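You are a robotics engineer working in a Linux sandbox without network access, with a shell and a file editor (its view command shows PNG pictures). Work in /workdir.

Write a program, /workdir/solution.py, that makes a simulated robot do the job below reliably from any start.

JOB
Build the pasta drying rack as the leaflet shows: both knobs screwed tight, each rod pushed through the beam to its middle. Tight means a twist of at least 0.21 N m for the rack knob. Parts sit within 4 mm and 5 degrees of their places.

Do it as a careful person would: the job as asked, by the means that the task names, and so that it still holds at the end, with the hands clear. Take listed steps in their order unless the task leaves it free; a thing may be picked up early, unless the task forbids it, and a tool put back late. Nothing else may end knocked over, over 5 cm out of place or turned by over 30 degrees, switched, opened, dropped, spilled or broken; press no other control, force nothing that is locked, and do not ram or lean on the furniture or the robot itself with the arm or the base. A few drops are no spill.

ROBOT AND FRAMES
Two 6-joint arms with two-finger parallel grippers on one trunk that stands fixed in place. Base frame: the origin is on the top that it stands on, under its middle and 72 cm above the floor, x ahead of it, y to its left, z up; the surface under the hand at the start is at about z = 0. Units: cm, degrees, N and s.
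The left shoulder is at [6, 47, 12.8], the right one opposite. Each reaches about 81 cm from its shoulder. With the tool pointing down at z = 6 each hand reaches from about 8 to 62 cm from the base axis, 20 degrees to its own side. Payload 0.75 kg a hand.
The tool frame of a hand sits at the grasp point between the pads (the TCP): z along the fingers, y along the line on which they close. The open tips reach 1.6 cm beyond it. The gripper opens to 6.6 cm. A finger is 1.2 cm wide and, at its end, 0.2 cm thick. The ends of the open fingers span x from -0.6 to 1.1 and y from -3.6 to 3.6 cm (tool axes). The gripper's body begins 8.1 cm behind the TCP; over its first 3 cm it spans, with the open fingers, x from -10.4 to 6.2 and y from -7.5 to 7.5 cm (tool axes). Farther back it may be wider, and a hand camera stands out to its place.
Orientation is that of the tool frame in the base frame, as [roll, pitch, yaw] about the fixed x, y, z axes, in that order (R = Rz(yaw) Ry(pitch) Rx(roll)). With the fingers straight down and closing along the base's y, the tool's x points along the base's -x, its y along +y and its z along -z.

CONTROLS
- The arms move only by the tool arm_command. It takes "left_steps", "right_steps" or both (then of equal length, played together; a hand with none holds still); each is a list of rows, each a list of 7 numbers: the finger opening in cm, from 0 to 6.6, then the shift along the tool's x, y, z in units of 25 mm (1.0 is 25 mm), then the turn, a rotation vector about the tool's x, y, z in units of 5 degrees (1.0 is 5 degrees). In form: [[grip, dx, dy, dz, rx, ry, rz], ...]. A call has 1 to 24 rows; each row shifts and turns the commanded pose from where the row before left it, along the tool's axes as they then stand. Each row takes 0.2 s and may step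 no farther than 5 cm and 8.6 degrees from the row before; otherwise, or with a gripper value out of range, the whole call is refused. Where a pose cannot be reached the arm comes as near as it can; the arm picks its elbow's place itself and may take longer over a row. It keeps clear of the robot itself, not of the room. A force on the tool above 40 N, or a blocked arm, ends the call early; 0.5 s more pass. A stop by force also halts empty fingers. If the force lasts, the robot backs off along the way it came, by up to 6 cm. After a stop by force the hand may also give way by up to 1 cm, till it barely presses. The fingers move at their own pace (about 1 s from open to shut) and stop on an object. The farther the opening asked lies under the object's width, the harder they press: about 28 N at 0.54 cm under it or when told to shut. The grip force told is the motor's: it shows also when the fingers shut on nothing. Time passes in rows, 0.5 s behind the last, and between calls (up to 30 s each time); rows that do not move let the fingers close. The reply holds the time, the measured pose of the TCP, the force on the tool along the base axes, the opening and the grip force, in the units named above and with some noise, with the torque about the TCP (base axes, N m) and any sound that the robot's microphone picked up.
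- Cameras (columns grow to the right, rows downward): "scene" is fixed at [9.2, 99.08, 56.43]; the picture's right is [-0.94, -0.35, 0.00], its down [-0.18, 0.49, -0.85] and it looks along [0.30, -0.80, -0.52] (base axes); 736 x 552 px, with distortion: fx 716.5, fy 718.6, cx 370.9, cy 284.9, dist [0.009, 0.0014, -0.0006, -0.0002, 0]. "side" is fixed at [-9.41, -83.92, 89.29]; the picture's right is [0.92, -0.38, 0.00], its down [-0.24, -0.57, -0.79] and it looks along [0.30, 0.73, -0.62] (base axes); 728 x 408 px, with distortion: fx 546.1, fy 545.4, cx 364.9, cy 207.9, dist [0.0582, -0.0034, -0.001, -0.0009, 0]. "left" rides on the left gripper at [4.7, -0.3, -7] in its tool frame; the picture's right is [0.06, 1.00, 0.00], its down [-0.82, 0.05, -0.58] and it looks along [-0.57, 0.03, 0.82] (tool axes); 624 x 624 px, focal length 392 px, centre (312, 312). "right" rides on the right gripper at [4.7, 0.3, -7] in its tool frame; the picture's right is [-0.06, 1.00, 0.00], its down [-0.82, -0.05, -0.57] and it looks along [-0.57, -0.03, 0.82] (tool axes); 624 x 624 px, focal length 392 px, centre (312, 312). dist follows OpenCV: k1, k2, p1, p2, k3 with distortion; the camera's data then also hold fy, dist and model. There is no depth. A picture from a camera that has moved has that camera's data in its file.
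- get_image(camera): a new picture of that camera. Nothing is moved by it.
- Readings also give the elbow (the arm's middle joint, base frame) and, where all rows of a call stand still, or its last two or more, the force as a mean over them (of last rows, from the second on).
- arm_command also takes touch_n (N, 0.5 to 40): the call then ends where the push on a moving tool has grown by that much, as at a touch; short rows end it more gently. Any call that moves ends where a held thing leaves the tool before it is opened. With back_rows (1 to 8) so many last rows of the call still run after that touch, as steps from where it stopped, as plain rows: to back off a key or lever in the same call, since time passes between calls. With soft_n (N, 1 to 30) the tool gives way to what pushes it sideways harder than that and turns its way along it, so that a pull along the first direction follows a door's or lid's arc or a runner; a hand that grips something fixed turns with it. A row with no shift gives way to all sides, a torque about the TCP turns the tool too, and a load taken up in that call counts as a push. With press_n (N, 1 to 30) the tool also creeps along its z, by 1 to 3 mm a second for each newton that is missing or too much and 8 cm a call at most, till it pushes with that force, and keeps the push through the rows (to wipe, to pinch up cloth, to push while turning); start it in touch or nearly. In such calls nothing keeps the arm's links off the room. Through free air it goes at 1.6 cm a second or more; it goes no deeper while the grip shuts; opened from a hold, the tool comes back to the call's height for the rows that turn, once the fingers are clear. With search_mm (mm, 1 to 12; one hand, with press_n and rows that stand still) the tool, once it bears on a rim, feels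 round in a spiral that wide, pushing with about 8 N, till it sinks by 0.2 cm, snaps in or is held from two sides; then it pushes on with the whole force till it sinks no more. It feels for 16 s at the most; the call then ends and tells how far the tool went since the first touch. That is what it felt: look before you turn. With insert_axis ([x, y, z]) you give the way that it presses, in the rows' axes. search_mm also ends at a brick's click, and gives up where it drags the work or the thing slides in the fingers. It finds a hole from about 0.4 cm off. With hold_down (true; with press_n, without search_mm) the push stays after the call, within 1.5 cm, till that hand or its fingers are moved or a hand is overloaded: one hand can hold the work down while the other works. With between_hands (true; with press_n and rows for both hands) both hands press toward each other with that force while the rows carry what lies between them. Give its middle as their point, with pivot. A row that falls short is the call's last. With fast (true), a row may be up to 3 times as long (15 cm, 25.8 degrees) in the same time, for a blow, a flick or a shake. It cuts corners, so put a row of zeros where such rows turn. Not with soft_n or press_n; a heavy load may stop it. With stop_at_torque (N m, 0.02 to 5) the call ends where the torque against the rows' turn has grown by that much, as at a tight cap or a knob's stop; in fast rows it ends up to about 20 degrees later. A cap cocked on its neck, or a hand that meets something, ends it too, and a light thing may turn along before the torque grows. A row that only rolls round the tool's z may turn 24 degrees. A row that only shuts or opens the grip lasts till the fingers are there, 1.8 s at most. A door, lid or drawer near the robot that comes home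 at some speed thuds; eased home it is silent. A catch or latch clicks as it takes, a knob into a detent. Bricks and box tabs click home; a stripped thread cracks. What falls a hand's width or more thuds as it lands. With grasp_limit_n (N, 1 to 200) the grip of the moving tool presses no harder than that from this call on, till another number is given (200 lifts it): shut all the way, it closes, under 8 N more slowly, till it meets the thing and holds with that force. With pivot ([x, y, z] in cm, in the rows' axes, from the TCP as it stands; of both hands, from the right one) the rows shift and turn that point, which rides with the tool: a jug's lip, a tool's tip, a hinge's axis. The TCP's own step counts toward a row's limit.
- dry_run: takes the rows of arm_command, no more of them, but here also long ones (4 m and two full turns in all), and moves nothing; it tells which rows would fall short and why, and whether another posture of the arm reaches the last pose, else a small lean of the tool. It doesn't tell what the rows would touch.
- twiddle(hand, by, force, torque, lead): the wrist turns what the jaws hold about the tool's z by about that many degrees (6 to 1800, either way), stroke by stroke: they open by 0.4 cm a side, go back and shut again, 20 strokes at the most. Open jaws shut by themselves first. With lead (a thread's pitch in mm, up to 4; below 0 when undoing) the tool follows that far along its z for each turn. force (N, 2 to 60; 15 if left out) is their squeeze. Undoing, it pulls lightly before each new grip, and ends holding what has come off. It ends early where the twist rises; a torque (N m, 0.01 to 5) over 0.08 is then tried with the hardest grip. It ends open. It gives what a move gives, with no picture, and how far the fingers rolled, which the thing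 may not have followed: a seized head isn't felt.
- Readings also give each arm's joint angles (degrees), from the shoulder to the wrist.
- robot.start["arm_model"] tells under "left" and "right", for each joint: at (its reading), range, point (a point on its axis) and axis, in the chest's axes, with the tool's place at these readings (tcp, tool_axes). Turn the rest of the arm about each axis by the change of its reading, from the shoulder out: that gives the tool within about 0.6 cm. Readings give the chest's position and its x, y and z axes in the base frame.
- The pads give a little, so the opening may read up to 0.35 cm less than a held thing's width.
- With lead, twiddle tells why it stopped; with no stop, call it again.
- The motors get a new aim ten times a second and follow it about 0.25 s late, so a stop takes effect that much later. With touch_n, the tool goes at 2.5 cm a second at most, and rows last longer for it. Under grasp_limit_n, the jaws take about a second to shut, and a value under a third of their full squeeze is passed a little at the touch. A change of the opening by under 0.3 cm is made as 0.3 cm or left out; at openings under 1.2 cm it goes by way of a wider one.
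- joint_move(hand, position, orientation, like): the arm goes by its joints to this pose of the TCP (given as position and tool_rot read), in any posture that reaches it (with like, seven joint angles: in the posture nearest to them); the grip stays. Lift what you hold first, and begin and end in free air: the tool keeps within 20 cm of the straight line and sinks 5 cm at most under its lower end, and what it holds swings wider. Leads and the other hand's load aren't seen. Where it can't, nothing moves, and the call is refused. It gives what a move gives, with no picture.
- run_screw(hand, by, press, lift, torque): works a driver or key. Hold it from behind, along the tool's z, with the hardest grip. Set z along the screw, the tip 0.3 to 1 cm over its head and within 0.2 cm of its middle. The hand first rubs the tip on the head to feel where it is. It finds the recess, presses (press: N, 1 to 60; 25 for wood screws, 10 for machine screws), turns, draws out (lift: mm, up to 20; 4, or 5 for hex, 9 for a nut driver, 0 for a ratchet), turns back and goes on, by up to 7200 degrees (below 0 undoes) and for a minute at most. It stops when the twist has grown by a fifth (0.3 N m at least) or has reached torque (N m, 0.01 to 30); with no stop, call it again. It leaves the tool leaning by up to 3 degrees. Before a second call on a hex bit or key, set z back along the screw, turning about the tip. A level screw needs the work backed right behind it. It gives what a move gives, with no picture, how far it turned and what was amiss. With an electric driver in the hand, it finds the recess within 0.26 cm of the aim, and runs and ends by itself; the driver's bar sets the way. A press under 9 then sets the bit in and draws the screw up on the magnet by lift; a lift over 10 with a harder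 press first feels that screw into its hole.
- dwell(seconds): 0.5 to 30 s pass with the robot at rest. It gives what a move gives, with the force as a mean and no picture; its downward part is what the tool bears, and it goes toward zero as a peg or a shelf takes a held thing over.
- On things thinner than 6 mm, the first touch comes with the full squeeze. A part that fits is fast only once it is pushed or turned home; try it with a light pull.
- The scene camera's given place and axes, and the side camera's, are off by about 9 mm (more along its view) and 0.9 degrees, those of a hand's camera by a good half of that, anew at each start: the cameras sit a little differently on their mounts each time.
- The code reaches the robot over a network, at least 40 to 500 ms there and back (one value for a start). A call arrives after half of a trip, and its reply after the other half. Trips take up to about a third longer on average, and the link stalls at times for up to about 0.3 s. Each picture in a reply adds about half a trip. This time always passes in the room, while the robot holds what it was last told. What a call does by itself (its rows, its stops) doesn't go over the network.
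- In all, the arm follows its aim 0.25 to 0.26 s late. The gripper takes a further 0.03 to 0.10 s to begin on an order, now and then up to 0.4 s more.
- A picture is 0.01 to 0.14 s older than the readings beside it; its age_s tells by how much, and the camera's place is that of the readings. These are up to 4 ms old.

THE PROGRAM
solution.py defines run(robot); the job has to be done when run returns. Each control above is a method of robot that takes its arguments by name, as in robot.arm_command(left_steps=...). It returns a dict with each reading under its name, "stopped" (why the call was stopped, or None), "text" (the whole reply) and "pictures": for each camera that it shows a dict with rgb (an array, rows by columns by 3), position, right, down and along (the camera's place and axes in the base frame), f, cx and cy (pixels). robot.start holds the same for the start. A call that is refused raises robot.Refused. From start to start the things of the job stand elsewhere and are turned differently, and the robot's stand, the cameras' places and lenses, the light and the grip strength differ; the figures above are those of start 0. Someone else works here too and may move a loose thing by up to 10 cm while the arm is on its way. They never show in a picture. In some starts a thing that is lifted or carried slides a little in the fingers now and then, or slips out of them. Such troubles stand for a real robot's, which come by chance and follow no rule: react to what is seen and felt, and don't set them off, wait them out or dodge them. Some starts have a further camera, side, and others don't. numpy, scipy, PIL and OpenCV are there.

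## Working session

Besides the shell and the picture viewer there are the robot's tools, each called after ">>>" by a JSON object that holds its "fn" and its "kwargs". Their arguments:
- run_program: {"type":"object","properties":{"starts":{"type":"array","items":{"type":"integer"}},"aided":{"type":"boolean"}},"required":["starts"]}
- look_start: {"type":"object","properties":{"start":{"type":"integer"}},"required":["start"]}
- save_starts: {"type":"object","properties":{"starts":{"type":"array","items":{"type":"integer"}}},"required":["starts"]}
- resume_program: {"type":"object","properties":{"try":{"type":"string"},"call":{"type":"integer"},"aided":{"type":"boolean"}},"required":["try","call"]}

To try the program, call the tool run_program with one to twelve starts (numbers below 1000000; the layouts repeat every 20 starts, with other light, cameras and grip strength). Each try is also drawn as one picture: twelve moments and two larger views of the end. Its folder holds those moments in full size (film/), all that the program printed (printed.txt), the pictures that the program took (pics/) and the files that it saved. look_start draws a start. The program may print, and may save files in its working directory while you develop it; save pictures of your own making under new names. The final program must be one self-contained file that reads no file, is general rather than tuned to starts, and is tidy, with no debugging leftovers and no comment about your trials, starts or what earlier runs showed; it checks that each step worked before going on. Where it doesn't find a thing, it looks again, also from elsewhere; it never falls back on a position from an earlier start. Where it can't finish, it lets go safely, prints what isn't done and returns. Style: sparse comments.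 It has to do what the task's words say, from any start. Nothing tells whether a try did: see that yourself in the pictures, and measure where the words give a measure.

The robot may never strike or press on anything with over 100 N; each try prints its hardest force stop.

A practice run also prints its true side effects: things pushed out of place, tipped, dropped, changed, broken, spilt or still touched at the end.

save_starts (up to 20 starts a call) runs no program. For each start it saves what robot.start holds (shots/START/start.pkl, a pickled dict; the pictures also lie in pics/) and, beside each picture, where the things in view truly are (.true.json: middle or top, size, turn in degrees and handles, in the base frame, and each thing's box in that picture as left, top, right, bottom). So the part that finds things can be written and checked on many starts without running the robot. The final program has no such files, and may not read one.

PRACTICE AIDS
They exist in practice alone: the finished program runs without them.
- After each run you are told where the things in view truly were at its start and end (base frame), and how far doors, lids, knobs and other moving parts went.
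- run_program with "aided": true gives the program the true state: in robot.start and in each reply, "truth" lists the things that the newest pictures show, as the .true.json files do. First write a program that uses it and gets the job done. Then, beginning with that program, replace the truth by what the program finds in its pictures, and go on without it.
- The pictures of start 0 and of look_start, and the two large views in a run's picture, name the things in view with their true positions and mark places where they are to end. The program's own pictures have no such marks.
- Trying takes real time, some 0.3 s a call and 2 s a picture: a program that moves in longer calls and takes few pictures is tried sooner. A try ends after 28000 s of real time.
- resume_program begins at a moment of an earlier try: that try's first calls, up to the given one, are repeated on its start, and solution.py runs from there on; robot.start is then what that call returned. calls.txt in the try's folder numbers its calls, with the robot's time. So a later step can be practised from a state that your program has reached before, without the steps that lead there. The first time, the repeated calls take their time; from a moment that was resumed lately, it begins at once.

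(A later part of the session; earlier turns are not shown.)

>>> {"fn": "resume_program", "kwargs": {"try": "runs/061_start80", "call": 297, "aided": true}}

```text
start 80: the program ran to its end; ended at 1033 s after 213 calls; force stops 0; side effects: none; picture: runs/064_start80/film.png
truly, at the start (base frame, cm): drying rack base middle [34.4, 22.9, 1.3], turned -83.0 degrees; drilled beam middle [48.3, 23.4, 1.4], turned -91.0 degrees; rack post middle [39.4, 53.5, 1.1], turned -108.0 degrees; rack post middle [35.2, 44.5, 1.1], turned -93.0 degrees; drying rod middle [36.2, -1.1, 1.7], turned -94.0 degrees; drying rod middle [35.2, -5.0, 1.7], turned -94.0 degrees; drying rod middle [35.4, -9.1, 1.7], turned -94.0 degrees; drying rod middle [35.5, -13.1, 1.7], turned -94.0 degrees; drying rod middle [34.5, -17.0, 1.7], turned -94.0 degrees; drying rod middle [34.4, -21.0, 1.7], turned -94.0 degrees; drying rod middle [33.5, -25.0, 1.7], turned -94.0 degrees; rack knob middle [17.8, 19.3, 1.2], turned 52.0 degrees; rack knob middle [14.2, 33.3, 1.2], turned 30.0 degrees; pasta press stand middle [36.0, -51.0, 5.5], turned -90.0 degrees; pasta dough middle [42.0, -34.0, 3.5], turned 0.0 degrees; press barrel middle [32.0, -34.5, 4.8], turned -90.0 degrees
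truly, at the end (base frame, cm): drying rack base middle [33.4, 28.5, 1.3], turned -83.0 degrees; drilled beam middle [33.4, 28.5, 23.9], turned -83.0 degrees; rack post middle [35.1, 14.6, 13.5], turned -174.0 degrees; rack post middle [31.7, 42.4, 13.5], turned -174.0 degrees; drying rod middle [36.2, -1.1, 1.7], turned -94.0 degrees; drying rod middle [35.2, -5.0, 1.7], turned -94.0 degrees; drying rod middle [35.4, -9.1, 1.7], turned -94.0 degrees; drying rod middle [35.5, -13.1, 1.7], turned -94.0 degrees; drying rod middle [34.5, -17.0, 1.7], turned -94.0 degrees; drying rod middle [34.4, -21.0, 1.7], turned -94.0 degrees; drying rod middle [33.5, -25.0, 1.7], turned -94.0 degrees; rack knob middle [31.7, 42.4, 26.5], turned -123.0 degrees; rack knob middle [35.0, 14.6, 26.5], turned -19.0 degrees; press barrel middle [32.0, -34.5, 4.8], turned -90.0 degrees; bronze pasta die middle [23.5, -34.0, 0.8], turned 0.0 degrees; pasta dough middle [42.0, -34.0, 3.5], turned 0.0 degrees
```

```bash
cd /workdir; ls; wc -l src/*.py; cat solution.py | head -30; echo; cat runs/063_start70/printed.txt | cut -c1-220 | head -120
```

```text
dev
old
pics
runs
shots
solution.py
src
start0
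   90 src/a_geometry.py
  130 src/b_shapes.py
  190 src/c_vision.py
   70 src/c_zfinding.py
  243 src/d_arm.py
  164 src/d_planning.py
  418 src/e_cell.py
  563 src/f_job.py
 1868 total
import sys,time; sys.path.insert(0,'/workdir/dev')
from lab import *
def run(robot):
    c,k=resume(robot)
    for p in c.room.parts: p.outline=OUTLINES[p.kind]
    play(c,6,8)

from /workdir/runs/056_start70/c100.pkl
## the right knob
f0   anchor left True [-0.01 -0.02  0.32  0.31  0.68  0.06]
f51   top knob [44, 17] 14 0.86 [ 0.    0.    1.   18.74 17.63  1.19]
f52   locate knob 0.86 48 [ 0.   -0.    0.01 -0.    0.   -0.01] 0.05
f53   locate knob 0.88 50 [ 0.01  0.1   0.03 -0.    0.   -0.  ] 0.04
f53   grasp off [ 0.03 -0.01  0.07  0.14  0.14 -0.01] t 659.2
f54   in hand knob 1.0 33 [ 0.1   0.02 -0.03 -0.    0.3  -0.  ]
f55   rack 0.82 78 [ 0.18 -0.    0.04  0.01  0.18 -0.1 ]
f56   beam 0.95 190 [-0.01  0.    0.01 -0.06  0.08 -0.02]
f56   knob at [ -0.01 -13.98   3.03]
f56   stop left False 6.2 24 [ 0.09 -0.44 -1.24]
f56   stroke 6 [-0.01 -0.07 -0.04 -0.01 -0.04 -0.04] [0.   0.01 0.05 0.04 0.05 0.05 0.05 0.07 0.14 0.15 0.24 0.2  0.19 0.24 0.  ]
f56   stop left True 1.3 24 [ 0.02 -0.04 -0.09]
f56   stroke 7 [-0.01 -0.07 -0.04 -0.01 -0.04 -0.04] [0.   0.22 0.36]
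f56   anchor left True [ 0.09 -0.19  0.77 -1.4  -0.23  0.09]
f57   rack 0.8 93 [-0.19  0.04  0.09 -0.    0.35 -0.04]
f58   beam 1.0 144 [ 0.06 -0.01 -0.05  0.02  0.14 -0.19]
f60   inspect knob -14.0 67 0.75 0.05 [ 0.01  0.03 -0.21 -0.12 -0.04 -0.  ]
== checkpoint c6 call 395 t 870.9
## the left knob
f110   top knob [16, 19] 27 0.76 [ 0.75 -0.66  0.   20.3  -4.94  1.47]
f159   top knob [42, 36] 72 0.78 [ 0.8  -0.6   0.05 20.33 -4.99  1.44]
f160   locate knob 0.75 73 [ 0.01 -0.   -0.   -0.   -0.86 -0.04] 0.05
the left knob: there is no knob that can be taken
f160   anchor right True [ 0.01 -0.05  0.51  0.72  0.7   0.06]
f161   base 0.95 [-0.04  0.02 -0.03  0.13  0.04 -0.14]
f162   found knob 0.71 [20.21 -4.93  1.21]
f171   found rod 0.99 [ 25.54 -18.4    1.68]
f171   found rod 0.99 [ 24.96 -22.39   1.68]
f171   found rod 0.99 [ 23.29 -26.12   1.68]
f171   found rod 0.99 [ 21.08 -33.81   1.69]
f171   found rod 0.99 [ 22.52 -30.04   1.69]
f171   found rod 0.97 [ 26.04 -14.4    1.68]
f171   found rod 0.96 [ 27.68 -10.69   1.68]
f172   rack 1.0 172 [-0.11 -0.01  0.    0.25  0.5  -0.17]
f173   beam 0.96 192 [ 0.02  0.   -0.03 -0.02 -0.    0.12]
f175   inspect knob 14.0 4 0.05 0.08 [-0.   -0.    1.02 -0.01  0.    0.  ]
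f226   top knob [20, 15] 28 0.77 [ 0.74 -0.67  0.   20.31 -4.96  1.48]
f275   top knob [37, 38] 75 0.79 [ 0.8  -0.6   0.04 20.34 -5.    1.43]
f277   locate knob 0.75 75 [ 0.01 -0.   -0.   -0.   -1.13 -0.05] 0.05
the left knob: there is no knob that can be taken
f278   base 0.97 [ 0.11  0.02 -0.02 -0.11 -0.03  0.18]
f288   found rod 0.99 [ 24.99 -22.4    1.69]
f288   found rod 0.98 [ 22.52 -30.04   1.69]
f288   found rod 0.98 [ 21.1  -33.82   1.68]
f288   found rod 0.97 [ 23.31 -26.11   1.69]
f288   found rod 0.97 [ 26.03 -14.4    1.67]
f288   found rod 0.96 [ 25.54 -18.4    1.67]
f288   found rod 0.94 [ 27.69 -10.7    1.67]
f301   try knob 0.97 [0.04 0.07 0.03] [21.18 -3.77  1.51 19.47 -6.24  1.49]
f319   try knob 0.0 [1. 1. 1.] [ 50.   -13.25   1.2   53.   -13.25   1.2 ]
f337   try knob 0.55 [0.19 0.33 0.09] [ 29.14 -34.8    0.77  29.89 -37.71   0.77]
f355   try knob 0.0 [1. 1. 1.] [ 3.  50.5  1.2  6.  50.5  1.2]
f373   try knob 0.06 [0.75 0.97 0.31] [ 31.57 -34.01   1.6   34.46 -33.24   1.6 ]
f386   try knob 0.96 [0.04 0.07 0.03] [21.18 -3.77  1.5  19.48 -6.24  1.53]
f404   try knob 0.46 [0.23 0.35 0.08] [ 29.17 -34.6    1.12  29.92 -37.5    1.12]
f422   try knob 0.0 [1. 1. 1.] [ 50.  -11.5   2.4  53.  -11.5   2.4]
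f440   try knob 0.0 [1. 1. 1.] [ 3.25 50.5   2.4   6.25 50.5   2.4 ]
f458   try knob 0.51 [0.19 0.66 0.05] [23.45 40.91  3.02 23.7  37.92  3.  ]
f472   try knob 0.97 [0.04 0.07 0.03] [21.18 -3.77  1.53 19.48 -6.23  1.5 ]
f490   try knob 0.0 [1. 1. 1.] [ 49.5  -11.25   3.8   52.5  -11.25   3.8 ]
f508   try knob 0.0 [1. 1. 1.] [ 3.75 50.5   3.8   6.75 50.5   3.8 ]
f526   try knob 0.5 [0.09 0.19 0.27] [ 22.54 -42.79   2.36  25.54 -42.79   2.39]
f544   try knob 0.0 [1. 1. 1.] [ 48.75 -14.     3.8   51.75 -14.     3.8 ]
f544   found knob 0.97 [20.33 -5.    1.5 ]
f545   rack 1.0 181 [-0.12 -0.02  0.02  0.26  0.45 -0.23]
f546   beam 0.94 172 [ 0.01 -0.   -0.02 -0.01 -0.02  0.12]
f548   inspect knob 14.0 3 0.04 0.08 [-0.   -0.    0.98 -0.01  0.    0.  ]
f599   top knob [20, 16] 28 0.78 [-0.83  0.55 -0.   20.36 -4.95  1.5 ]
f648   top knob [39, 39] 73 0.77 [ 0.8  -0.6   0.05 20.3  -4.98  1.46]
f649   locate knob 0.76 75 [-0.    0.    0.   -0.01 -1.16 -0.05] 0.05
the left knob: there is no knob that can be taken
f650   base 0.95 [ 0.12  0.03 -0.03 -0.13  0.05  0.22]
f660   found rod 1.0 [ 26.04 -14.37   1.68]
f660   found rod 0.99 [ 25.56 -18.38   1.68]
f660   found rod 0.99 [ 23.33 -26.1    1.67]
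f660   found rod 0.99 [ 24.97 -22.37   1.67]
f660   found rod 0.98 [ 22.56 -30.04   1.68]
f660   found rod 0.98 [ 21.11 -33.8    1.68]
f660   found rod 0.96 [ 27.67 -10.66   1.7 ]
f673   try knob 0.92 [0.07 0.11 0.04] [21.17 -3.67  1.68 19.53 -6.17  1.67]
f691   try knob 0.11 [0.95 0.97 0.23] [  9.52 -33.1    1.49  11.02 -30.51   1.49]
f709   try knob 0.1 [1. 1. 1.] [ 11.61 -26.31   1.47  12.39 -29.21   1.47]
f727   try knob 0.55 [0.18 0.3  0.1 ] [ 29.16 -34.75   0.76  29.89 -37.66   0.76]
f745   try knob 0.0 [1. 1. 1.] [ 48.5 -28.    1.2  51.5 -28.    1.2]
f758   try knob 0.93 [0.07 0.11 0.04] [21.18 -3.65  1.7  19.53 -6.16  1.69]
f776   try knob 0.29 [0.35 0.58 0.19] [17.18 -6.58  3.28 17.93 -9.49  3.28]
f794   try knob 0.2 [0.25 0.75 0.64] [ 11.94 -32.28   3.38   9.34 -30.78   3.38]
f812   try knob 0.24 [0.19 0.34 0.13] [ 30.79 -34.91   1.5   29.29 -37.5    1.5 ]
f830   try knob 0.0 [1. 1. 1.] [ 48.25 -28.     2.4   51.25 -28.     2.4 ]
f843   try knob 0.91 [0.07 0.12 0.04] [21.17 -3.62  1.79 19.52 -6.13  1.78]
f861   try knob 0.0 [1. 1. 1.] [ 55.25 -19.     3.8   58.25 -19.     3.8 ]
f879   try knob 0.18 [0.26 0.75 0.64] [ 12.83 -31.4    4.78  10.23 -29.91   4.78]
f897   try knob 0.0 [1. 1. 1.] [ 48.  -28.    3.8  51.  -28.    3.8]
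f915   try knob 0.0 [1. 1. 1.] [55.25 45.    3.8  58.25 45.    3.8 ]
f915   found knob 0.93 [20.35 -4.91  1.7 ]
f916   rack 0.88 142 [-0.08 -0.04  0.04  0.19  0.39 -0.36]
f917   beam 0.95 219 [ 0.09 -0.04 -0.08  0.04  0.17  0.18]
f919   inspect knob 14.0 3 0.04 0.08 [-0.   -0.    0.93 -0.01  0.    0.  ]
f969   top knob [17, 13] 27 0.76 [-0.72  0.7  -0.   20.36 -5.02  1.7 ]
f1017   top knob [41, 47] 83 0.92 [-0.77  0.64 -0.04 20.43 -5.05  1.62]
f1018   locate knob 0.93 80 [-0.01  0.    0.    0.01  1.63 -0.06] 0.05
f1019   locate knob 0.91 43 [-0.    0.01 -0.05 -0.   -0.02  0.  ] 0.05
f1019   grasp off [-0.08 -0.05 -0.22  0.18 -0.02  0.01] t 1171.5
f1037   in hand knob 0.78 29 [0.11 0.   0.12 0.02 1.18 0.  ]
f1037   put knob 2 [22.   -4.    1.47] [0.17 0.98 0.  ] 14.18
f1089   top knob [2, 5] 11 0.48 [-1.    0.02  0.   23.08 -4.39  1.47]
f1141   top knob [2, 8] 52 0.73 [ 0.29  0.96 -0.01 23.28 -4.16  1.67]
f1142   locate knob 0.83 79 [-0.04 -0.   -0.06  0.05  6.64 -0.07] 0.05
f1143   locate knob 0.94 45 [-0.01  0.   -0.03 -0.    0.07 -0.  ] 0.05
f1143   grasp off [-0.05  0.   -0.06 -0.08 -0.27 -0.31] t 1235.3
f1144   in hand knob 0.82 31 [-0.02  0.02 -0.1   0.08  0.8   0.02]
f1144   put knob 2 [22.   -4.    1.47] [0.17 0.98 0.  ] 15.58
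f1196   top knob [23, 18] 22 0.58 [-0.    0.    1.   20.85 -3.59  1.2 ]
f1248   top knob [42, 28] 70 0.85 [ 0.17  0.99 -0.02 20.81 -3.98  1.53]
f1249   locate knob 0.85 82 [-0.   -0.   -0.01  0.01  1.3  -0.03] 0.05
f1250   locate knob 0.86 46 [-0.01  0.07  0.04 -0.   -0.01  0.  ] 0.06
f1250   grasp off [ 0.13  0.11  0.07  0.07 -0.08 -0.05] t 1301.6
f1251   in hand knob 1.0 30 [ 0.05  0.01 -0.04 -0.01  0.33 -0.  ]
```

```bash
cd /workdir; cat runs/064_start80/printed.txt | cut -c1-220 | head -80; ls dev
```

```text
from /workdir/runs/061_start80/c100.pkl
## the right knob
f0   anchor left True [-0.01  0.01  0.32  0.36  0.65 -0.01]
f52   top knob [0, 0] 0 0.0 [ 0.    0.    1.   26.43 30.76  1.2 ]
f104   top knob [0, 0] 0 0.05 [-0.   -0.   -1.   26.94 30.73  1.48]
f106   locate knob 0.05 6 [-0.01 -0.04 -0.    0.    0.   -0.  ] 0.12
the right knob: the knob is not where it was
f106   anchor right True [ 0.02 -0.03  0.51  0.75  0.67  0.02]
f107   base 0.94 [-0.   -0.01 -0.04  0.01 -0.02 -0.01]
f110   found knob 0.98 [15.82 22.47  1.12]
f110   found knob 0.97 [18.5  19.2   1.12]
f119   found rod 0.99 [ 36.02 -13.36   1.7 ]
f119   found rod 0.99 [36.78 -1.35  1.68]
f119   found rod 0.97 [ 34.01 -25.22   1.68]
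f119   found rod 0.96 [35.96 -9.32  1.69]
f119   found rod 0.95 [ 34.89 -21.27   1.69]
f119   found rod 0.95 [35.79 -5.29  1.68]
f119   found rod 0.94 [ 35.03 -17.28   1.69]
f120   rack 1.0 108 [-0.02 -0.04  0.07 -0.12  0.02  0.01]
f121   beam 0.93 144 [-0.02  0.04 -0.   -0.01 -0.02  0.12]
f123   inspect knob -14.0 2 0.03 0.09 [ 0.    0.01  0.36 -0.    0.01  0.  ]
f174   top knob [44, 19] 17 0.86 [ 0.   -0.    1.   15.74 22.42  1.13]
f175   locate knob 0.86 48 [-0.   -0.    0.01 -0.    0.   -0.  ] 0.05
f176   locate knob 0.93 50 [-0.05  0.06  0.01 -0.    0.    0.  ] 0.04
f176   grasp off [ 0.01 -0.02  0.05 -0.05  0.13 -0.4 ] t 673.4
f177   in hand knob 0.97 32 [ 0.05  0.03 -0.18 -0.   -0.72  0.  ]
f178   rack 1.0 170 [ 0.    0.04 -0.02 -0.14  0.1  -0.04]
f179   beam 0.93 194 [-0.    0.02 -0.01 -0.01 -0.04  0.  ]
f179   knob at [ -0.1  -13.88   3.34]
f179   stop left True 4.1 24 [-0.09 -0.07 -0.3 ]
f179   stroke 7 [-0.04 -0.03 -0.06 -0.04 -0.05 -0.04 -0.02] [0.   0.06 0.08 0.11 0.11 0.15 0.17 0.29 0.18]
f179   stop left True 1.0 24 [-0.15  0.15  0.17]
f179   stroke 8 [-0.04 -0.03 -0.06 -0.04 -0.05 -0.04 -0.02] [0.   0.2  0.37]
f179   anchor left True [ 0.03 -0.4   0.99 -1.35  0.04 -0.01]
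f180   rack 1.0 108 [-0.05 -0.02  0.05 -0.07  0.02 -0.35]
f181   beam 0.97 169 [-0.01  0.02  0.01  0.   -0.01  0.07]
f183   inspect knob -14.0 53 0.58 0.06 [-0.03  0.   -0.25  0.03 -0.06 -0.  ]
== checkpoint c6 call 429 t 857.9
## the left knob
f234   top knob [44, 19] 16 0.86 [ 0.   -0.    1.   18.42 19.16  1.13]
f235   locate knob 0.86 48 [0. 0. 0. 0. 0. 0.] 0.05
f236   locate knob 0.93 52 [-0.04  0.02 -0.01 -0.    0.    0.  ] 0.04
f236   grasp off [-0.07  0.01  0.05 -0.    0.02 -0.33] t 871.9
f237   in hand knob 1.0 34 [ 0.01  0.03 -0.12  0.    0.9  -0.  ]
f238   rack 1.0 46 [ 0.03  0.09 -0.02 -0.03  0.1   0.13]
f239   beam 0.92 67 [-0.01  0.   -0.02 -0.   -0.05 -0.06]
f239   knob at [ 0.04 13.95  3.03]
f239   stop left False 6.9 24 [ 0.14  0.01 -0.52]
f239   stroke 6 [-0.06 -0.02 -0.05 -0.01 -0.01 -0.03] [0.   0.1  0.13 0.18 0.24 0.25 0.31 0.29 0.37]
f239   anchor left True [-0.04 -0.09  0.44 -0.9   0.23 -0.03]
f240   rack 0.88 144 [-0.07  0.03  0.04 -0.1  -0.01 -0.18]
f241   beam 0.98 155 [ 0.02  0.01  0.01 -0.01  0.05  0.09]
f243   inspect knob 14.0 67 0.75 0.05 [-0.   -0.01 -0.23 -0.01 -0.18  0.  ]
== checkpoint c7 call 510 t 1032.7
ALL DONE
real 497 cpu 13 t 1032.7 


                                                                                                                                                                                                                            
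__pycache__
ba.pkl
ba.py
build.py
e1.py
e2.py
e3.py
e4.py
e5.py
e6.py
ed.py
ends.py
f.py
final.py
fit.pkl
kit.py
lab.py
lagfit.py
lay.py
m.py
m.sh
mock.py
mock2.py
p.py
plot.py
r.sh
runner.py
s.sh
t1.py
t10.py
t11.py
t12.py
t13.py
t14.py
t15.py
t16.py
t17.py
t18.py
t19.py
t2.py
t20.py
t21.py
t22.py
t23.py
t24.py
t25.py
t26.py
t3.py
t30.py
t31.py
t32.py
t33.py
t34.py
t35.py
t36.py
t37.py
t38.py
t39.py
t4.py
t40.py
t41.py
t42.py
t43.py
t44.py
t45.py
t46.py
t5.py
t6.py
t7.py
t8.py
t9.py
vis.py
```

```bash
cd /workdir; sed -n '120,200p' runs/063_start70/printed.txt | cut -c1-200; cat src/f_job.py
```

```text
f1251   in hand knob 1.0 30 [ 0.05  0.01 -0.04 -0.01  0.33 -0.  ]
f1251   put knob 2 [22.  -4.   1.2] [0. 0. 1.] 45.86
f1302   top knob [52, 21] 13 0.93 [-0.    0.    1.   21.99 -4.1   1.21]
f1303   locate knob 0.95 48 [ 0.   -0.    0.01 -0.   -0.    0.12] 0.05
f1304   locate knob 0.9 52 [-0.02  0.02  0.02 -0.    0.   -0.  ] 0.04
f1304   grasp off [ 0.02  0.03 -0.11  0.05 -0.23 -0.01] t 1370.2
f1305   in hand knob 1.0 33 [ 0.    0.01 -0.06 -0.    1.24  0.  ]
f1306   rack 0.85 35 [ 0.3   0.01  0.   -0.    0.21  0.86]
f1307   beam 0.93 66 [-0.09 -0.04  0.02  0.02  0.01 -0.63]
f1307   knob at [ 0.04 14.07  3.1 ]
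f1307   stop left False 6.1 24 [ 0.09  0.04 -0.21]
f1307   stroke 6 [-0.07 -0.03 -0.05 -0.03 -0.05 -0.05] [0.   0.   0.08 0.09 0.18 0.09 0.12 0.17 0.15 0.23 0.18 0.18 0.17 0.06]
f1307   stop left True 1.2 24 [ 0.1  -0.01 -0.06]
f1307   stroke 7 [-0.07 -0.03 -0.05 -0.03 -0.05 -0.05] [0.   0.26 0.25 0.22 0.01]
f1307   stop left True 1.2 24 [ 0.1  -0.05 -0.12]
f1307   stroke 8 [-0.07 -0.03 -0.05 -0.03 -0.05 -0.05] [0.   0.3  0.23 0.24 0.02]
f1307   anchor left True [ 0.04 -0.07  0.38 -0.83 -0.04  0.08]
f1308   rack 1.0 143 [-0.21  0.12  0.    0.09  0.26 -1.32]
f1309   beam 0.99 215 [ 0.   -0.01 -0.02  0.05 -0.    0.05]
f1311   inspect knob 14.0 95 0.86 0.05 [-0.01  0.01 -0.13 -0.02 -0.21 -0.  ]
== checkpoint c7 call 695 t 1586.0
ALL DONE
real 870 cpu 70 t 1586.0 


                                                                                                                                                                                                        


# The job. Posts and beam are placed in the frame of the base, knobs and rods in that of the beam.

HEIGHTS = {"post": 1.3 - SOCKET_DEPTH + POST_LENGTH / 2, "beam": 1.3 - SOCKET_DEPTH + POST_LENGTH + 1.4, "knob": 2.6, "rod": 0}
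ENDS = {"right": -SOCKET_Y, "left": SOCKET_Y}
SCREWING_REACH = 44.5
ROD_END, LIGHT_GRIP = 10.5, 3
# Spreads: how far the base may have been nudged, the beam swayed, the right camera's place mistaken, a rod moved in its hole.
NUDGE, SWAY = (0.5, 0.5, 0.1, 0.1, 0.1, 2), (0.15, 0.1, 0.08, 0.1, 1, 1)
MISTAKE, PLAY = (0.5, 0.5, 0.5, 1, 1, 1), (1, 0.05, 0.05, 0.1, 1.5, 1.5)
# For each kind: the camera's distance, its lines of sight, the part's spread, and where to search from.
INSPECTIONS = {
    "post": (32, [(0.8, -0.4, -1), (0.8, 0.3, -0.8)], (0.15, 0.15, 0.3, 0.7, 0.7, 2), [pose()]),
    "beam": (28, [(1, -0.4, -0.8), (1, 0.2, -1.2)], (0.3, 0.3, 0.4, 1, 1, 1), [pose(), shift(Z)]),
    "knob": (20, [(0.8, -0.7, -0.9), (1, 0.1, -1)], (0.05, 0.05, 0.5, 1, 1, 0.1), [pose(), shift(0.8 * Z)]),
    "rod": (30, [(0, -0.3, -1)], PLAY,
            [pose(rot(droop * np.sign(x) * Y)) @ shift(x * X) for x in np.arange(-12, 3.1, 1.5) for droop in (0, 2.8)]),
}


class Job(Cell):
    def __init__(self, robot):
        super().__init__(robot)
        self.rack, self.twists = {}, {}
        self.outlook, self.unpushed, self.tip_error = None, None, 0.1

    @property
    def beam(self):
        return self.rack.get(("beam", 0))

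    def seat(self, kind, y):
        return self.base if kind in ("post", "beam") else self.beam, shift(0, y, HEIGHTS[kind])

    def install(self, part, y):
        part.holder, part.place = self.seat(part.kind, y)
        self.rack[part.kind, y] = part

    def take_stock(self):
        self.survey()
        if self.missing():
            raise Trouble("not all parts are to be seen")
        self.spots = {kind: [part.pose for part in self.loose(kind)] for kind in COUNTS}
        rods, beams = self.loose("rod"), self.loose("beam")
        ends = np.vstack([apply(rod.pose, [ROD_LENGTH / 2 * X, -ROD_LENGTH / 2 * X]) for rod in rods])
        back = max(beams[0].pose[0, 3] + 5, 47)
        studs = [apply(post.pose, (POST_LENGTH / 2 + STUD_LENGTH) * Z) for post in self.loose("post")]
        left = min([100] + [stud[1] - 3 for stud in studs if stud[0] > back + 2])
        self.room.set_bounds(back, left, np.mean(sorted(ends[:, 1])[:2]) - 4.5)
        rest = pose(square(sum(rod.pose[:3, :3] for rod in rods)), (*np.mean([rod.pose[:2, 3] for rod in rods], 0), 0))
        for side in (-1, 1):
            self.room.fixtures["rail", side] = (rest @ shift(7.95 * side * X), np.array([1.0, 13.5, 1.9]))
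            self.room.fixtures["crossbar", side] = (rest @ shift(10 * side * Y), np.array([7.2, 1.1, 0.65]))

    def fetch(self, kind):
        """The left hand takes a loose part. One that lies badly is first moved or turned; a far rod is handed over."""
        self.park(self.right)
        for _ in range(6):
            parts = sorted((part for part in self.loose(kind) if not part.ghost), key=lambda part: (not part.astray, -part.pose[1, 3]))
            options = [(arm, part, grasps) for part in parts for arm in self.arms[:1 + (kind == "rod")]]
            options += [(arm, part, makeshift_grasps) for part in parts for arm in self.arms[:1 + (kind != "post")]]
            arm, part, choices = next((option for option in options if self.grasp_for(*option) is not None), [None] * 3)
            if part is None:
                break
            self.pick(arm, part, choices)
            if part.holder is self.right and choices is grasps:
                self.offer(part)
                self.pick(self.left, part)
            if part.holder is self.left and choices is grasps:
                return part
            if part.holder:
                self.in_hand(part, arm.look())
                self.park(self.right)
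                self.put_down(part)
            self.park(arm)
        raise Trouble(f"there is no {kind} that can be taken")

    def offer(self, rod):
        """The right hand holds a rod where the left can take it."""
        room, right = self.room, self.right
        joints, tool = right.joints, right.tool
        for k in range(400):
            middle = np.array([26, 0, 14]) + room.random.normal(size=3) * [4, 5, 3] * k / 100
            offered = pose(rot(room.random.normal() * k / 8 * Z) @ rot(room.random.uniform(55, 75) * X), middle) @ inv(rod.place)
            if room.fits(right, [offered, offered @ shift(-5 * Z)], 3):
                right.joints, right.tool = right.posture(offered), offered
                grasp = self.grasp_for(self.left, rod)
                roomy = grasp is not None and room.fits(self.left, [grasp], 2, skip=[rod])
                right.joints, right.tool = joints, tool
                if roomy:
                    return self.in_hand(rod, self.look_from(right, offered))
        raise Trouble("there is no room to hand a rod over")

    def sight_rack(self, views):
        """Measures the base and then the beam, which sways with the posts."""
        base, beam = self.base, self.beam
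        base.pose = before = pose(rot(heading(base.pose[:3, 0]) * Z), (*base.pose[:2, 3], 1.3))
        if beam:
            self.install(beam, 0)
        fit = self.fit(views, {base: NUDGE})
        note("  rack", fit.share(base), len(fit.matched[base]), untwist(inv(before) @ base.pose))
        if beam:
            fit = self.sight_beam(views, beam.place)
        if fit.share(beam or base) < 0.55:
            base.pose = before
            raise Trouble("the rack is not where it was")

    def sight_beam(self, views, place):
        self.beam.place = place
        sway = spread_about(self.base.pose, self.beam, SWAY)
        fit = self.best_fit(views, self.beam, sway, [pose(rot(lean * Y)) @ place for lean in (0, 1.5, -1.5, 3, 4.5)], 0.8)
        note("  beam", fit.share(self.beam), len(fit.matched[self.beam]), untwist(shift(-HEIGHTS["beam"] * Z) @ self.beam.place))
        return fit

    def inspect(self, kind, y):
        """How far the part at a seat of the rack is off its place; None if it is not there."""
        room, (holder, place) = self.room, self.seat(kind, y)
        distance, directions, spread, offsets = INSPECTIONS[kind]
        part = Part(kind, place)
        part.holder = holder
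        self.left.jaws(6.6)
        views = [self.look_at(self.left, part.spine, distance, self.base.pose[:3, :3] @ way, 30) for way in directions]
        if kind == "rod":
            self.post_observer(y)
        if (kind, y) in self.rack:
            self.rack.pop((kind, y)).hand_to(None)
        if kind == "rod":
            views = self.both_views(*views)
        else:
            self.sight_rack(views)
        others = [other for other in room.parts if not other.ghost]
        fit = self.best_fit(views, part, spread, [place @ offset for offset in offsets], others=others)
        note("  inspect", kind, y, len(fit.matched[part]), fit.share(part), fit.doubt(part)[:3].max(), untwist(inv(place) @ part.place))
        if fit.share(part) < {"knob": 0.35, "rod": 0.65}.get(kind, 0.55):
            return None
        room.parts, self.rack[kind, y] = others + [part], part
        if fit.doubt(part)[:3].max() > 0.25:
            raise Trouble(f"cannot make out how the {kind} sits")
        return untwist(inv(place) @ part.place)

    def post_stands(self, y):
        off = self.inspect("post", y)
        return off is not None and off[2] < 0.45 and norm(off[3:5]) < 3

    def beam_sits(self, y):
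        off = self.inspect("beam", y)
        return off is not None and off[2] < 0.45 and norm(off[3:]) < 2.5

    def knob_is_tight(self, y):
        off = self.inspect("knob", y)
        return off is not None and off[2] < 0.25 and self.twists.get(y, 0) > 0.23

    def rod_is_centred(self, y):
        believed = self.rack["rod", y].place[0, 3] if ("rod", y) in self.rack else np.inf
        off = self.inspect("rod", y)
        if off is None:
            return False
        if abs(believed) < 0.15 and abs(off[0]) < 0.5:
            self.tip_error = np.clip(self.tip_error + 0.6 * (off[0] - believed), -0.25, 0.3)
        note("  tip error", self.tip_error)
        return abs(off[0]) < 0.2

    def set_post(self, y):
        arm, room, base = self.left, self.room, self.base
        if ("post", y) in self.rack:
            raise Trouble("the post sticks in its socket")
        post = self.fetch("post")

        def socket(turn):
            return base.pose @ pose(rot(turn * Z), (0, y, 1.3))

        def holding(turn, *foot):
            return socket(turn) @ shift(foot) @ shift(POST_LENGTH / 2 * Z) @ inv(post.place)

        looks = ((-6, -5, 4), (-6, 5, 4), (2.2, 0, 2.5))
        turns = [turn for turn in (-90, 0, 90, 180)
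                 if room.fits(arm, [holding(turn, *foot) for foot in looks + ((0, 0, -1.4),)], 0.5, skip=[post])]
        if not turns:
            raise Trouble("there is no way to the socket")
        turn = turns[0]
        room.travel(arm, holding(turn, *looks[0]))
        for _ in range(4):
            views = []
            for foot in looks:
                arm.move(holding(turn, *foot), rest=2)
                views.append(arm.look())
                self.in_hand(post, views[-1])
            self.sight_rack(views)
            hover = holding(turn, -0.05, 0, 0.5)
            arm.move(hover, 0.5)
            arm.settle(hover, apply(post.place, -POST_LENGTH / 2 * Z), 0.1, 3)
            for z in (0.2, -0.2, -0.5, -0.8, -1.2):
                blocked = arm.move(holding(turn, -0.05, 0, z), 0.1, free=False)
                foot = apply(inv(socket(turn)) @ post.pose, -POST_LENGTH / 2 * Z)
                if blocked or foot[2] > z + 0.8:
                    break
            note("  foot", foot)
            if foot[2] < -0.6 and not blocked:
                break
            arm.move(shift(2.5 * Z) @ arm.tool, 0.3, free=False)
        else:
            raise Trouble("the post does not go in")
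        self.install(post, y)
        arm.jaws(3.0)
        arm.jaws(5.0)
        arm.withdraw()

    def stretch(self, base):
        return norm((apply(base, -SOCKET_Y * Y) - self.left.shoulder)[:2])

    def within_reach(self):
        return self.stretch(self.base.pose) < SCREWING_REACH + 1.2

    def draw_near(self):
        """Slides the base till the left hand can reach down on both studs."""
        arm, room, base, post = self.left, self.room, self.base, self.rack["post", SOCKET_Y]

        def clear(way):
            balls = [moved(part.pose, part_balls(part)) for part in room.parts if part is not base and not part.holder]
            return min(box_distance(base.pose @ shift(s * way), base.half, np.vstack(balls)).min() for s in (0.3, 0.6, 1))

        def grip(turn, M):
            return M @ pose(rot(turn * Z) @ rot(-58 * Y) @ rot(180 * Z) @ DOWN, (0, SOCKET_Y, 6.2))

        if self.within_reach():
            return
        self.survey()
        ways = [next((way for way in np.outer(np.arange(1, 40, 0.5), rot(bend * Z) @ Y)
                      if self.stretch(base.pose @ shift(way)) < SCREWING_REACH), None) for bend in (0, 6, -6, 12, -12, 18, 26)]
        ways = sorted((way for way in ways if way is not None), key=lambda way: -min(clear(way), 1.0))
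        for way, turn in itertools.product(ways, (-90, 0, 90)):
            tools = [grip(turn, base.pose @ shift(s * way)) for s in np.linspace(0, 1, 5)]
            if room.fits(arm, [tools[0] @ shift(-5 * Z)] + tools + [tools[-1] @ shift(-5 * Z)], 0.3, 5.0, [post]):
                break
        else:
            raise Trouble("the base cannot be drawn nearer")
        note("  slide", way, clear(way), turn)
        self.sight_rack([self.look_from(arm, tools[0] @ shift(-5 * Z), 5.0)])
        arm.move(grip(turn, base.pose), 0.8, rest=1)
        arm.jaws(0)
        base.hand_to(arm)
        arm.move(grip(turn, base.pose @ shift(way + 0.7 * unit(way))), 0.4, free=False)
        self.let_go(base, None)
        self.sight_rack([self.look_at(arm, base.pose[:3, 3], 38, -Z)])

    def set_beam(self, y):
        arm, room, base = self.left, self.room, self.base
        if self.beam:
            raise Trouble("the beam sticks on the studs")
        if not all(map(self.post_stands, ENDS.values())):
            raise Trouble("a post does not stand right")
        self.draw_near()
        beam = self.fetch("beam")

        def seat():
            a, b = (apply(self.rack["post", end].pose, (POST_LENGTH / 2 + STUD_LENGTH) * Z) for end in ENDS.values())
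            return pose(rot((heading(b - a) - 90) * Z), (*(a + b)[:2] / 2, base.pose[2, 3] + HEIGHTS["beam"]))

        def holding(lift, aside=0):
            return seat() @ shift(aside, 0, lift) @ inv(beam.place)

        def watch():
            views = [self.right.look(), arm.look()]
            self.fit(views, {beam: in_fingers(beam), base: np.minimum(NUDGE, 0.3), views[0]: MISTAKE}, reaches=WIDE)
            note("  watch", untwist(beam.place), untwist(base.pose))
            return untwist(inv(seat()) @ beam.pose)

        room.travel(arm, holding(STUD_LENGTH + 2))
        self.right.jaws(6.6)
        room.travel(self.right, room.vantage(self.right, apply(seat(), -8 * Y), 26, seat()[:3, :3] @ (1, 0.4, -0.2), 35))
        self.call("dwell", seconds=0.5)
        for aside in (0, 0, 0.2, -0.2):
            watch()
            arm.move(holding(STUD_LENGTH + 0.7), 0.4, rest=2)
            watch()
            arm.settle(holding(STUD_LENGTH + 0.4, aside), within=0.06)
            arm.move(holding(STUD_LENGTH - 1.3, aside), 0.15, free=False)
            off = watch()
            note("  beam off", off)
            if off[2] < STUD_LENGTH - 0.7 and abs(off[3]) < 1.5:
                break
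            arm.move(holding(STUD_LENGTH + 1.5), 0.3, free=False)
        else:
            raise Trouble("the beam does not go over the studs")
        arm.move(holding(0.2), 0.15, free=False)
        self.let_go(beam, base)
        self.install(beam, y)
        for end in ENDS.values():
            self.install(self.rack["post", end], end)
        self.park(self.right)

    def over_stud(self, y, height, roll, held=Z):
        """The tool points down with its last joint at roll; the held point is above the knob's seat."""
        point = apply(self.beam.pose, (0, y, HEIGHTS["knob"] + height))
        q = self.left.posture(pose(DOWN, point + Z), -360)
        if q is None:
            raise Trouble("the stud is out of reach")
        R = self.left.tool_at([*q[:5], roll])[:3, :3]
        return pose(R, point - R @ held)

    def start_knob(self, y):
        arm, knob = self.left, self.fetch("knob")
        views = [self.look_from(arm, self.over_stud(y, 3.5, roll)) for roll in (-50, -140)]
        self.in_hand(knob, views[-1])
        self.sight_rack(views)
        held = knob.place[:3, 3]
        arm.move(self.over_stud(y, 1.6, -140, held), 0.4)
        arm.settle(self.over_stud(y, 1.5, -140, held), held)
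        arm.move(self.over_stud(y, 0.4, -140, held), 0.1, free=False)
        note("  knob at", apply(inv(self.beam.pose), knob.pose[:3, 3]))
        arm.trace([self.over_stud(y, 0.45, roll, held) for roll in range(-132, 141, 8)], free=False)
        self.install(knob, y)

    def screw_knob(self, y):
        arm, idle, tests = self.left, [], 0

        def regrip(height, roll):
            arm.jaws(4.0)
            arm.roll(roll - arm.joints[5], 20)
            arm.move(self.over_stud(y, height, roll), 0.3, rest=1)
            arm.jaws(0)
            if abs(arm.width - WIDTHS["knob"]) > 0.3:
                raise Trouble("the knob is not on its stud")

        self.draw_near()
        if ("knob", y) in self.rack:
            height = self.rack["knob", y].place[2, 3] - HEIGHTS["knob"]
            self.sight_rack([self.look_from(arm, self.over_stud(y, 4.5, -140), 4.0)])
        else:
            height, self.twists[y] = 0.6, 0
            self.start_knob(y)
        for stroke in range(14):
            regrip(max(height - 0.08 * stroke, 0) - 0.1, -140)
            if not arm.roll(280, 12, stop_at_torque=0.08):
                idle.append(arm.torque)
                continue
            regrip(-0.1, -100)
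            twists = [0]
            # On in small steps, till the twist is ample or the pads begin to slip.
            while len(twists) < 17 and max(twists) < np.clip(twists[-1] + 0.07, 0.2, 0.32) and not arm.roll(3, 3, rest=2):
                twists.append(abs(arm.torque - np.median(idle or [0])))
            note("  stroke", stroke, np.array(idle), np.array(twists))
            self.twists[y], tests = max(self.twists.get(y, 0), *twists), tests + (max(twists) > 0.2)
            if max(twists) > 0.29 or tests == 3:
                break
        arm.jaws(4.5)
        arm.withdraw()

    def post_observer(self, y):
        """Puts the right camera beside the rack, where it sees the whole way of that rod."""
        points = apply(self.beam.pose, [(x, y, 0) for x in (-16, -8, 0, 6, 12)] + [(0, y, -22)])
        distance = max(34, norm(points[2] - self.right.shoulder) - 44)
        self.right.jaws(6.6)
        self.room.travel(self.right, self.room.vantage(self.right, points, distance, self.base.pose[:3, :3] @ (0, 1, -0.8), 30))
        self.call("dwell", seconds=0.5)

    def both_views(self, left_view):
        """Measures the rack, and a held rod, with both cameras. This ties the right camera to the left hand."""
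        base, beam, views = self.base, self.beam, [self.right.look(), left_view]
        base.pose = pose(rot(heading(base.pose[:3, 0]) * Z), (*base.pose[:2, 3], 1.3))
        self.install(beam, 0)
        spreads = {base: NUDGE, beam: spread_about(base.pose, beam, np.add(SWAY, NUDGE)), views[0]: MISTAKE}
        for rod in self.room.load(self.left):
            self.in_hand(rod, left_view)
            spreads[rod] = in_fingers(rod)
        fit = self.align(views, spreads, reaches=WIDE)
        note("  both", fit.share(base), fit.share(beam), 0, untwist(shift(-HEIGHTS["beam"] * Z) @ beam.place), untwist(inv(self.right.tool @ self.right.mount) @ views[0].pose))
        if fit.share(beam) < 0.4:
            raise Trouble("the rack is not where it was")
        self.outlook, self.unpushed = views[0].tool, beam.place
        return views

    def side_view(self):
        """A picture from the right camera, with the beam measured in it."""
        view = self.right.look()
        view.tool = self.outlook
        self.sight_beam([view], self.unpushed)
        return view

    def hole(self, y):
        return pose(self.base.pose[:3, :3], apply(self.beam.pose, y * Y))

    def give(self, y):
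        """How far the beam has been pushed back at that hole."""
        return apply(self.beam.place - self.unpushed, y * Y)[0]

    def calmest(self, rod, way, leans, opening):
        """The hand's roll about the rod, and its extra lean, with which the arm goes along a way best."""
        arm, costs = self.left, {}
        for tilt in itertools.product(range(-40, 51, 10), leans):
            tools = way(tilt)
            if self.room.fits(arm, [tools[0] @ shift(-4 * Z), *tools, tools[-1] @ shift(-4 * Z)], 0.3, opening, [rod]):
                costs[tilt] = np.abs(np.diff([arm.posture(tool) for tool in tools], axis=0)).max() + np.abs(tilt) @ (0.1, 0.3)
        note("  rolls", len(costs), costs and min(costs, key=costs.get))
        if not costs:
            raise Trouble("there is no room to work on the rod")
        return min(costs, key=costs.get)

    def start_rod(self, y):
        """Puts a rod into its hole, as far as it goes without pushing the rack back."""
        arm, rod = self.left, self.fetch("rod")

        def holding(tilt, *tip):
            return hole @ pose(rot(tilt[0] * X), -1.4 * X) @ shift(tip) @ shift(-ROD_LENGTH / 2 * X) @ inv(rod.place)

        hole = self.hole(y)
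        tilt = self.calmest(rod, lambda tilt: [holding(tilt, x, 0, 0) for x in range(-4, 7)], [0], OPENINGS["rod"])
        self.room.travel(arm, holding(tilt, -4, 0, -1))
        self.post_observer(y)
        for _ in range(4):
            for tip in ((-2.5, 0, -1), (-0.8, 0, -0.6)):
                arm.move(holding(tilt, *tip), 0.5, rest=2)
                self.both_views(arm.look())
                hole = self.hole(y)
            arm.move(holding(tilt, -0.5, 0, 0), 0.3)
            arm.settle(holding(tilt, -0.5, 0, 0), apply(rod.place, ROD_LENGTH / 2 * X), 0.06)
            for x in (0.9, 1.8, 3.0, 4.2, 5.4):
                arm.move(holding(tilt, x, 0, 0), 0.15, free=False)
                view = self.side_view()
                depth = apply(inv(self.beam.pose) @ rod.pose, ROD_LENGTH / 2 * X)[0] + 1.4
                note("  step", x, depth, self.give(y))
                if self.give(y) > 0.8:
                    break
            self.fit([view], {rod: in_fingers(rod)}, reaches=WIDE)
            off = -apply(inv(rod.pose) @ self.beam.pose, y * Y)
            note("  hole", off)
            if depth > 2.5 and norm(off[1:]) < 0.6:
                self.let_go(rod, self.beam)
                self.install(rod, y)
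                rod.place = shift(off[0], y, 0)
                return
            arm.move(holding(tilt, -2.5, 0, 0), 0.15, free=False)
        raise Trouble("the rod does not go into its hole")

    def sight_rod(self, rod, y, views, offsets):
        """Measures a rod in its hole, searching from these offsets; tells whether it was made out."""
        rod.place = shift(offsets[0], y, 0)
        spread = spread_about(self.beam.pose @ shift(y * Y), rod, PLAY)
        for pitches in ((0,), (0, 1.5, -1.5, 3, -3)):
            places = [pose(rot(pitch * Y), y * Y) @ shift(offset * X) for pitch in pitches for offset in offsets]
            fit = self.best_fit(views, rod, spread, places)
            if fit.share(rod) > 0.75:
                break
        note("  rod", fit.share(rod), len(fit.matched[rod]), fit.doubt(rod)[0], untwist(shift(-y * Y) @ rod.place))
        if fit.share(rod) < 0.6:
            rod.place = shift(offsets[0], y, 0)
        return fit.share(rod) >= 0.6

    def push_rod(self, y):
        """Slides a rod till it is at its middle or binds. It is held lightly by its end, so that it lines up with the hole."""
        if ("rod", y) not in self.rack:
            self.start_rod(y)
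        arm, rod = self.left, self.rack["rod", y]
        hole, off = self.hole(y), rod.place[0, 3]

        def holding(tilt, off):
            return hole @ pose(rot(tilt[0] * X) @ rot((tilt[1] - 12) * Y) @ DOWN, (off - ROD_END) * X) @ shift(-0.7 * Z)

        tilt = self.calmest(rod, lambda tilt: [holding(tilt, x) for x in np.linspace(off, 0, 9)], (0, 8, 16, 24), OPENINGS["rod"])
        arm.jaws(OPENINGS["rod"])
        self.room.travel(arm, holding(tilt, off) @ shift(-4 * Z))
        self.post_observer(y)
        if not self.sight_rod(rod, y, self.both_views(arm.look()), off + np.array([0, -0.8, 0.8])):
            raise Trouble("the rod is not in its hole")
        hole = self.hole(y)
        # Near the middle, the offset is best known from the last look from above.
        aim = off = off if abs(off) < 2 and abs(rod.place[0, 3] - off) < 0.4 else rod.place[0, 3]
        grasp = shift(apply(rod.pose, -ROD_END * X) - apply(hole, (off - ROD_END) * X)) @ holding(tilt, off)
        arm.move(grasp, 0.6)
        arm.settle(grasp, within=0.1, tries=2)
        arm.jaws(0, LIGHT_GRIP)
        arm.move(holding(tilt, aim), 0.2, free=False)
        note("  light", arm.width, self.reading["left_grasp_force"])
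        if abs(arm.width - WIDTHS["rod"]) > 0.35:
            raise Trouble("missed the rod")
        for _ in range(int(abs(off)) + 1):
            step, before = np.clip(-off, -1.2, 1.2), off
            if abs(step) < 0.12:
                break
            aim += step
            arm.move(holding(tilt, aim), 0.2, free=False, rest=1)
            if self.sight_rod(rod, y, [self.side_view()], off + step * np.array([1, 0.5, 0])):
                rod.place[0, 3] += self.tip_error
            off = rod.place[0, 3]
            note("  slide", aim, off, untwist(inv(holding(tilt, aim)) @ arm.tool)[:3], self.give(y))
            if self.give(y) * np.sign(step) > 0.45 or abs(before + step - off) > 0.7:
                note("  BINDS")
                arm.move(holding(tilt, aim - self.give(y)), 0.2, free=False)
                break
        arm.jaws(OPENINGS["rod"])
        arm.withdraw()

    def review_rods(self):
        """Looks over all rods once more, and sets right any that has shifted."""
        self.park(self.right)
        self.left.jaws(6.6)
        views = [self.look_at(self.left, apply(self.beam.pose, [(-12, y, 0), (12, y, 0)]), 30, (0, -0.3, -1), 30) for y in (6, -6)]
        self.sight_rack(views)
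        self.align(views, {self.beam: FIXED, **dict.fromkeys(views, np.multiply(MISTAKE, 0.3))})
        doubtful = []
        for y in HOLE_YS:
            rod = self.rack.get(("rod", y))
            seen = rod and self.fit(views, {rod: PLAY}).share(rod) > 0.6
            note("  review", y, seen, rod and untwist(rod.place))
            if not (seen and abs(rod.place[0, 3]) < 0.25):
                doubtful.append(y)
        for y in doubtful:
            if not (self.rod_is_centred(y) or self.attempt("a shifted rod", self.push_rod, self.rod_is_centred, y)):
                raise Trouble("a rod is off its middle")

    def steps(self):
        """Each step's name, what does it, what checks it, and where on the rack."""
        yield "calibration", self.calibrate, None
        yield "finding the parts", self.take_stock, None
        for side, y in ENDS.items():
            yield f"the {side} post", self.set_post, self.post_stands, y
        yield "bringing the base within reach", self.draw_near, self.within_reach
        yield "the beam", self.set_beam, self.beam_sits, 0
        for side, y in ENDS.items():
            yield f"the {side} knob", self.screw_knob, self.knob_is_tight, y
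        for number, y in enumerate(HOLE_YS[::-1], 1):
            yield f"rod {number}", self.push_rod, self.rod_is_centred, y
        yield "the last look at the rods", self.review_rods, None

    def attempt(self, name, action, check, *where):
        """Does a step till its check passes. After a mishap, all loose parts are looked for anew."""
        mishap = False
        for _ in range(10):
            try:
                if mishap and check:
                    self.back_off()
                    self.survey()
                    if check(*where):
                        return True
                    if self.missing():
                        self.survey()
                action(*where)
                if not check or check(*where):
                    return True
                print(f"{name}: not right yet")
                mishap = self.missing() > 0
            except (Trouble, self.robot.Refused) as trouble:
                print(f"{name}: {trouble}")
                mishap = True
        return False

    def stand_down(self):
        """Leaves both hands empty and clear of the work."""
        for _ in range(3):
            with contextlib.suppress(Trouble, self.robot.Refused):
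                self.back_off()
                for arm in self.arms:
                    self.park(arm)
                return


def run(robot):
    job = Job(robot)
    steps = list(job.steps())
    while steps and job.attempt(*steps[0]):
        steps.pop(0)
    job.stand_down()
    print("Not done: " + ", ".join(step[0] for step in steps) if steps else "The rack is built.")
```

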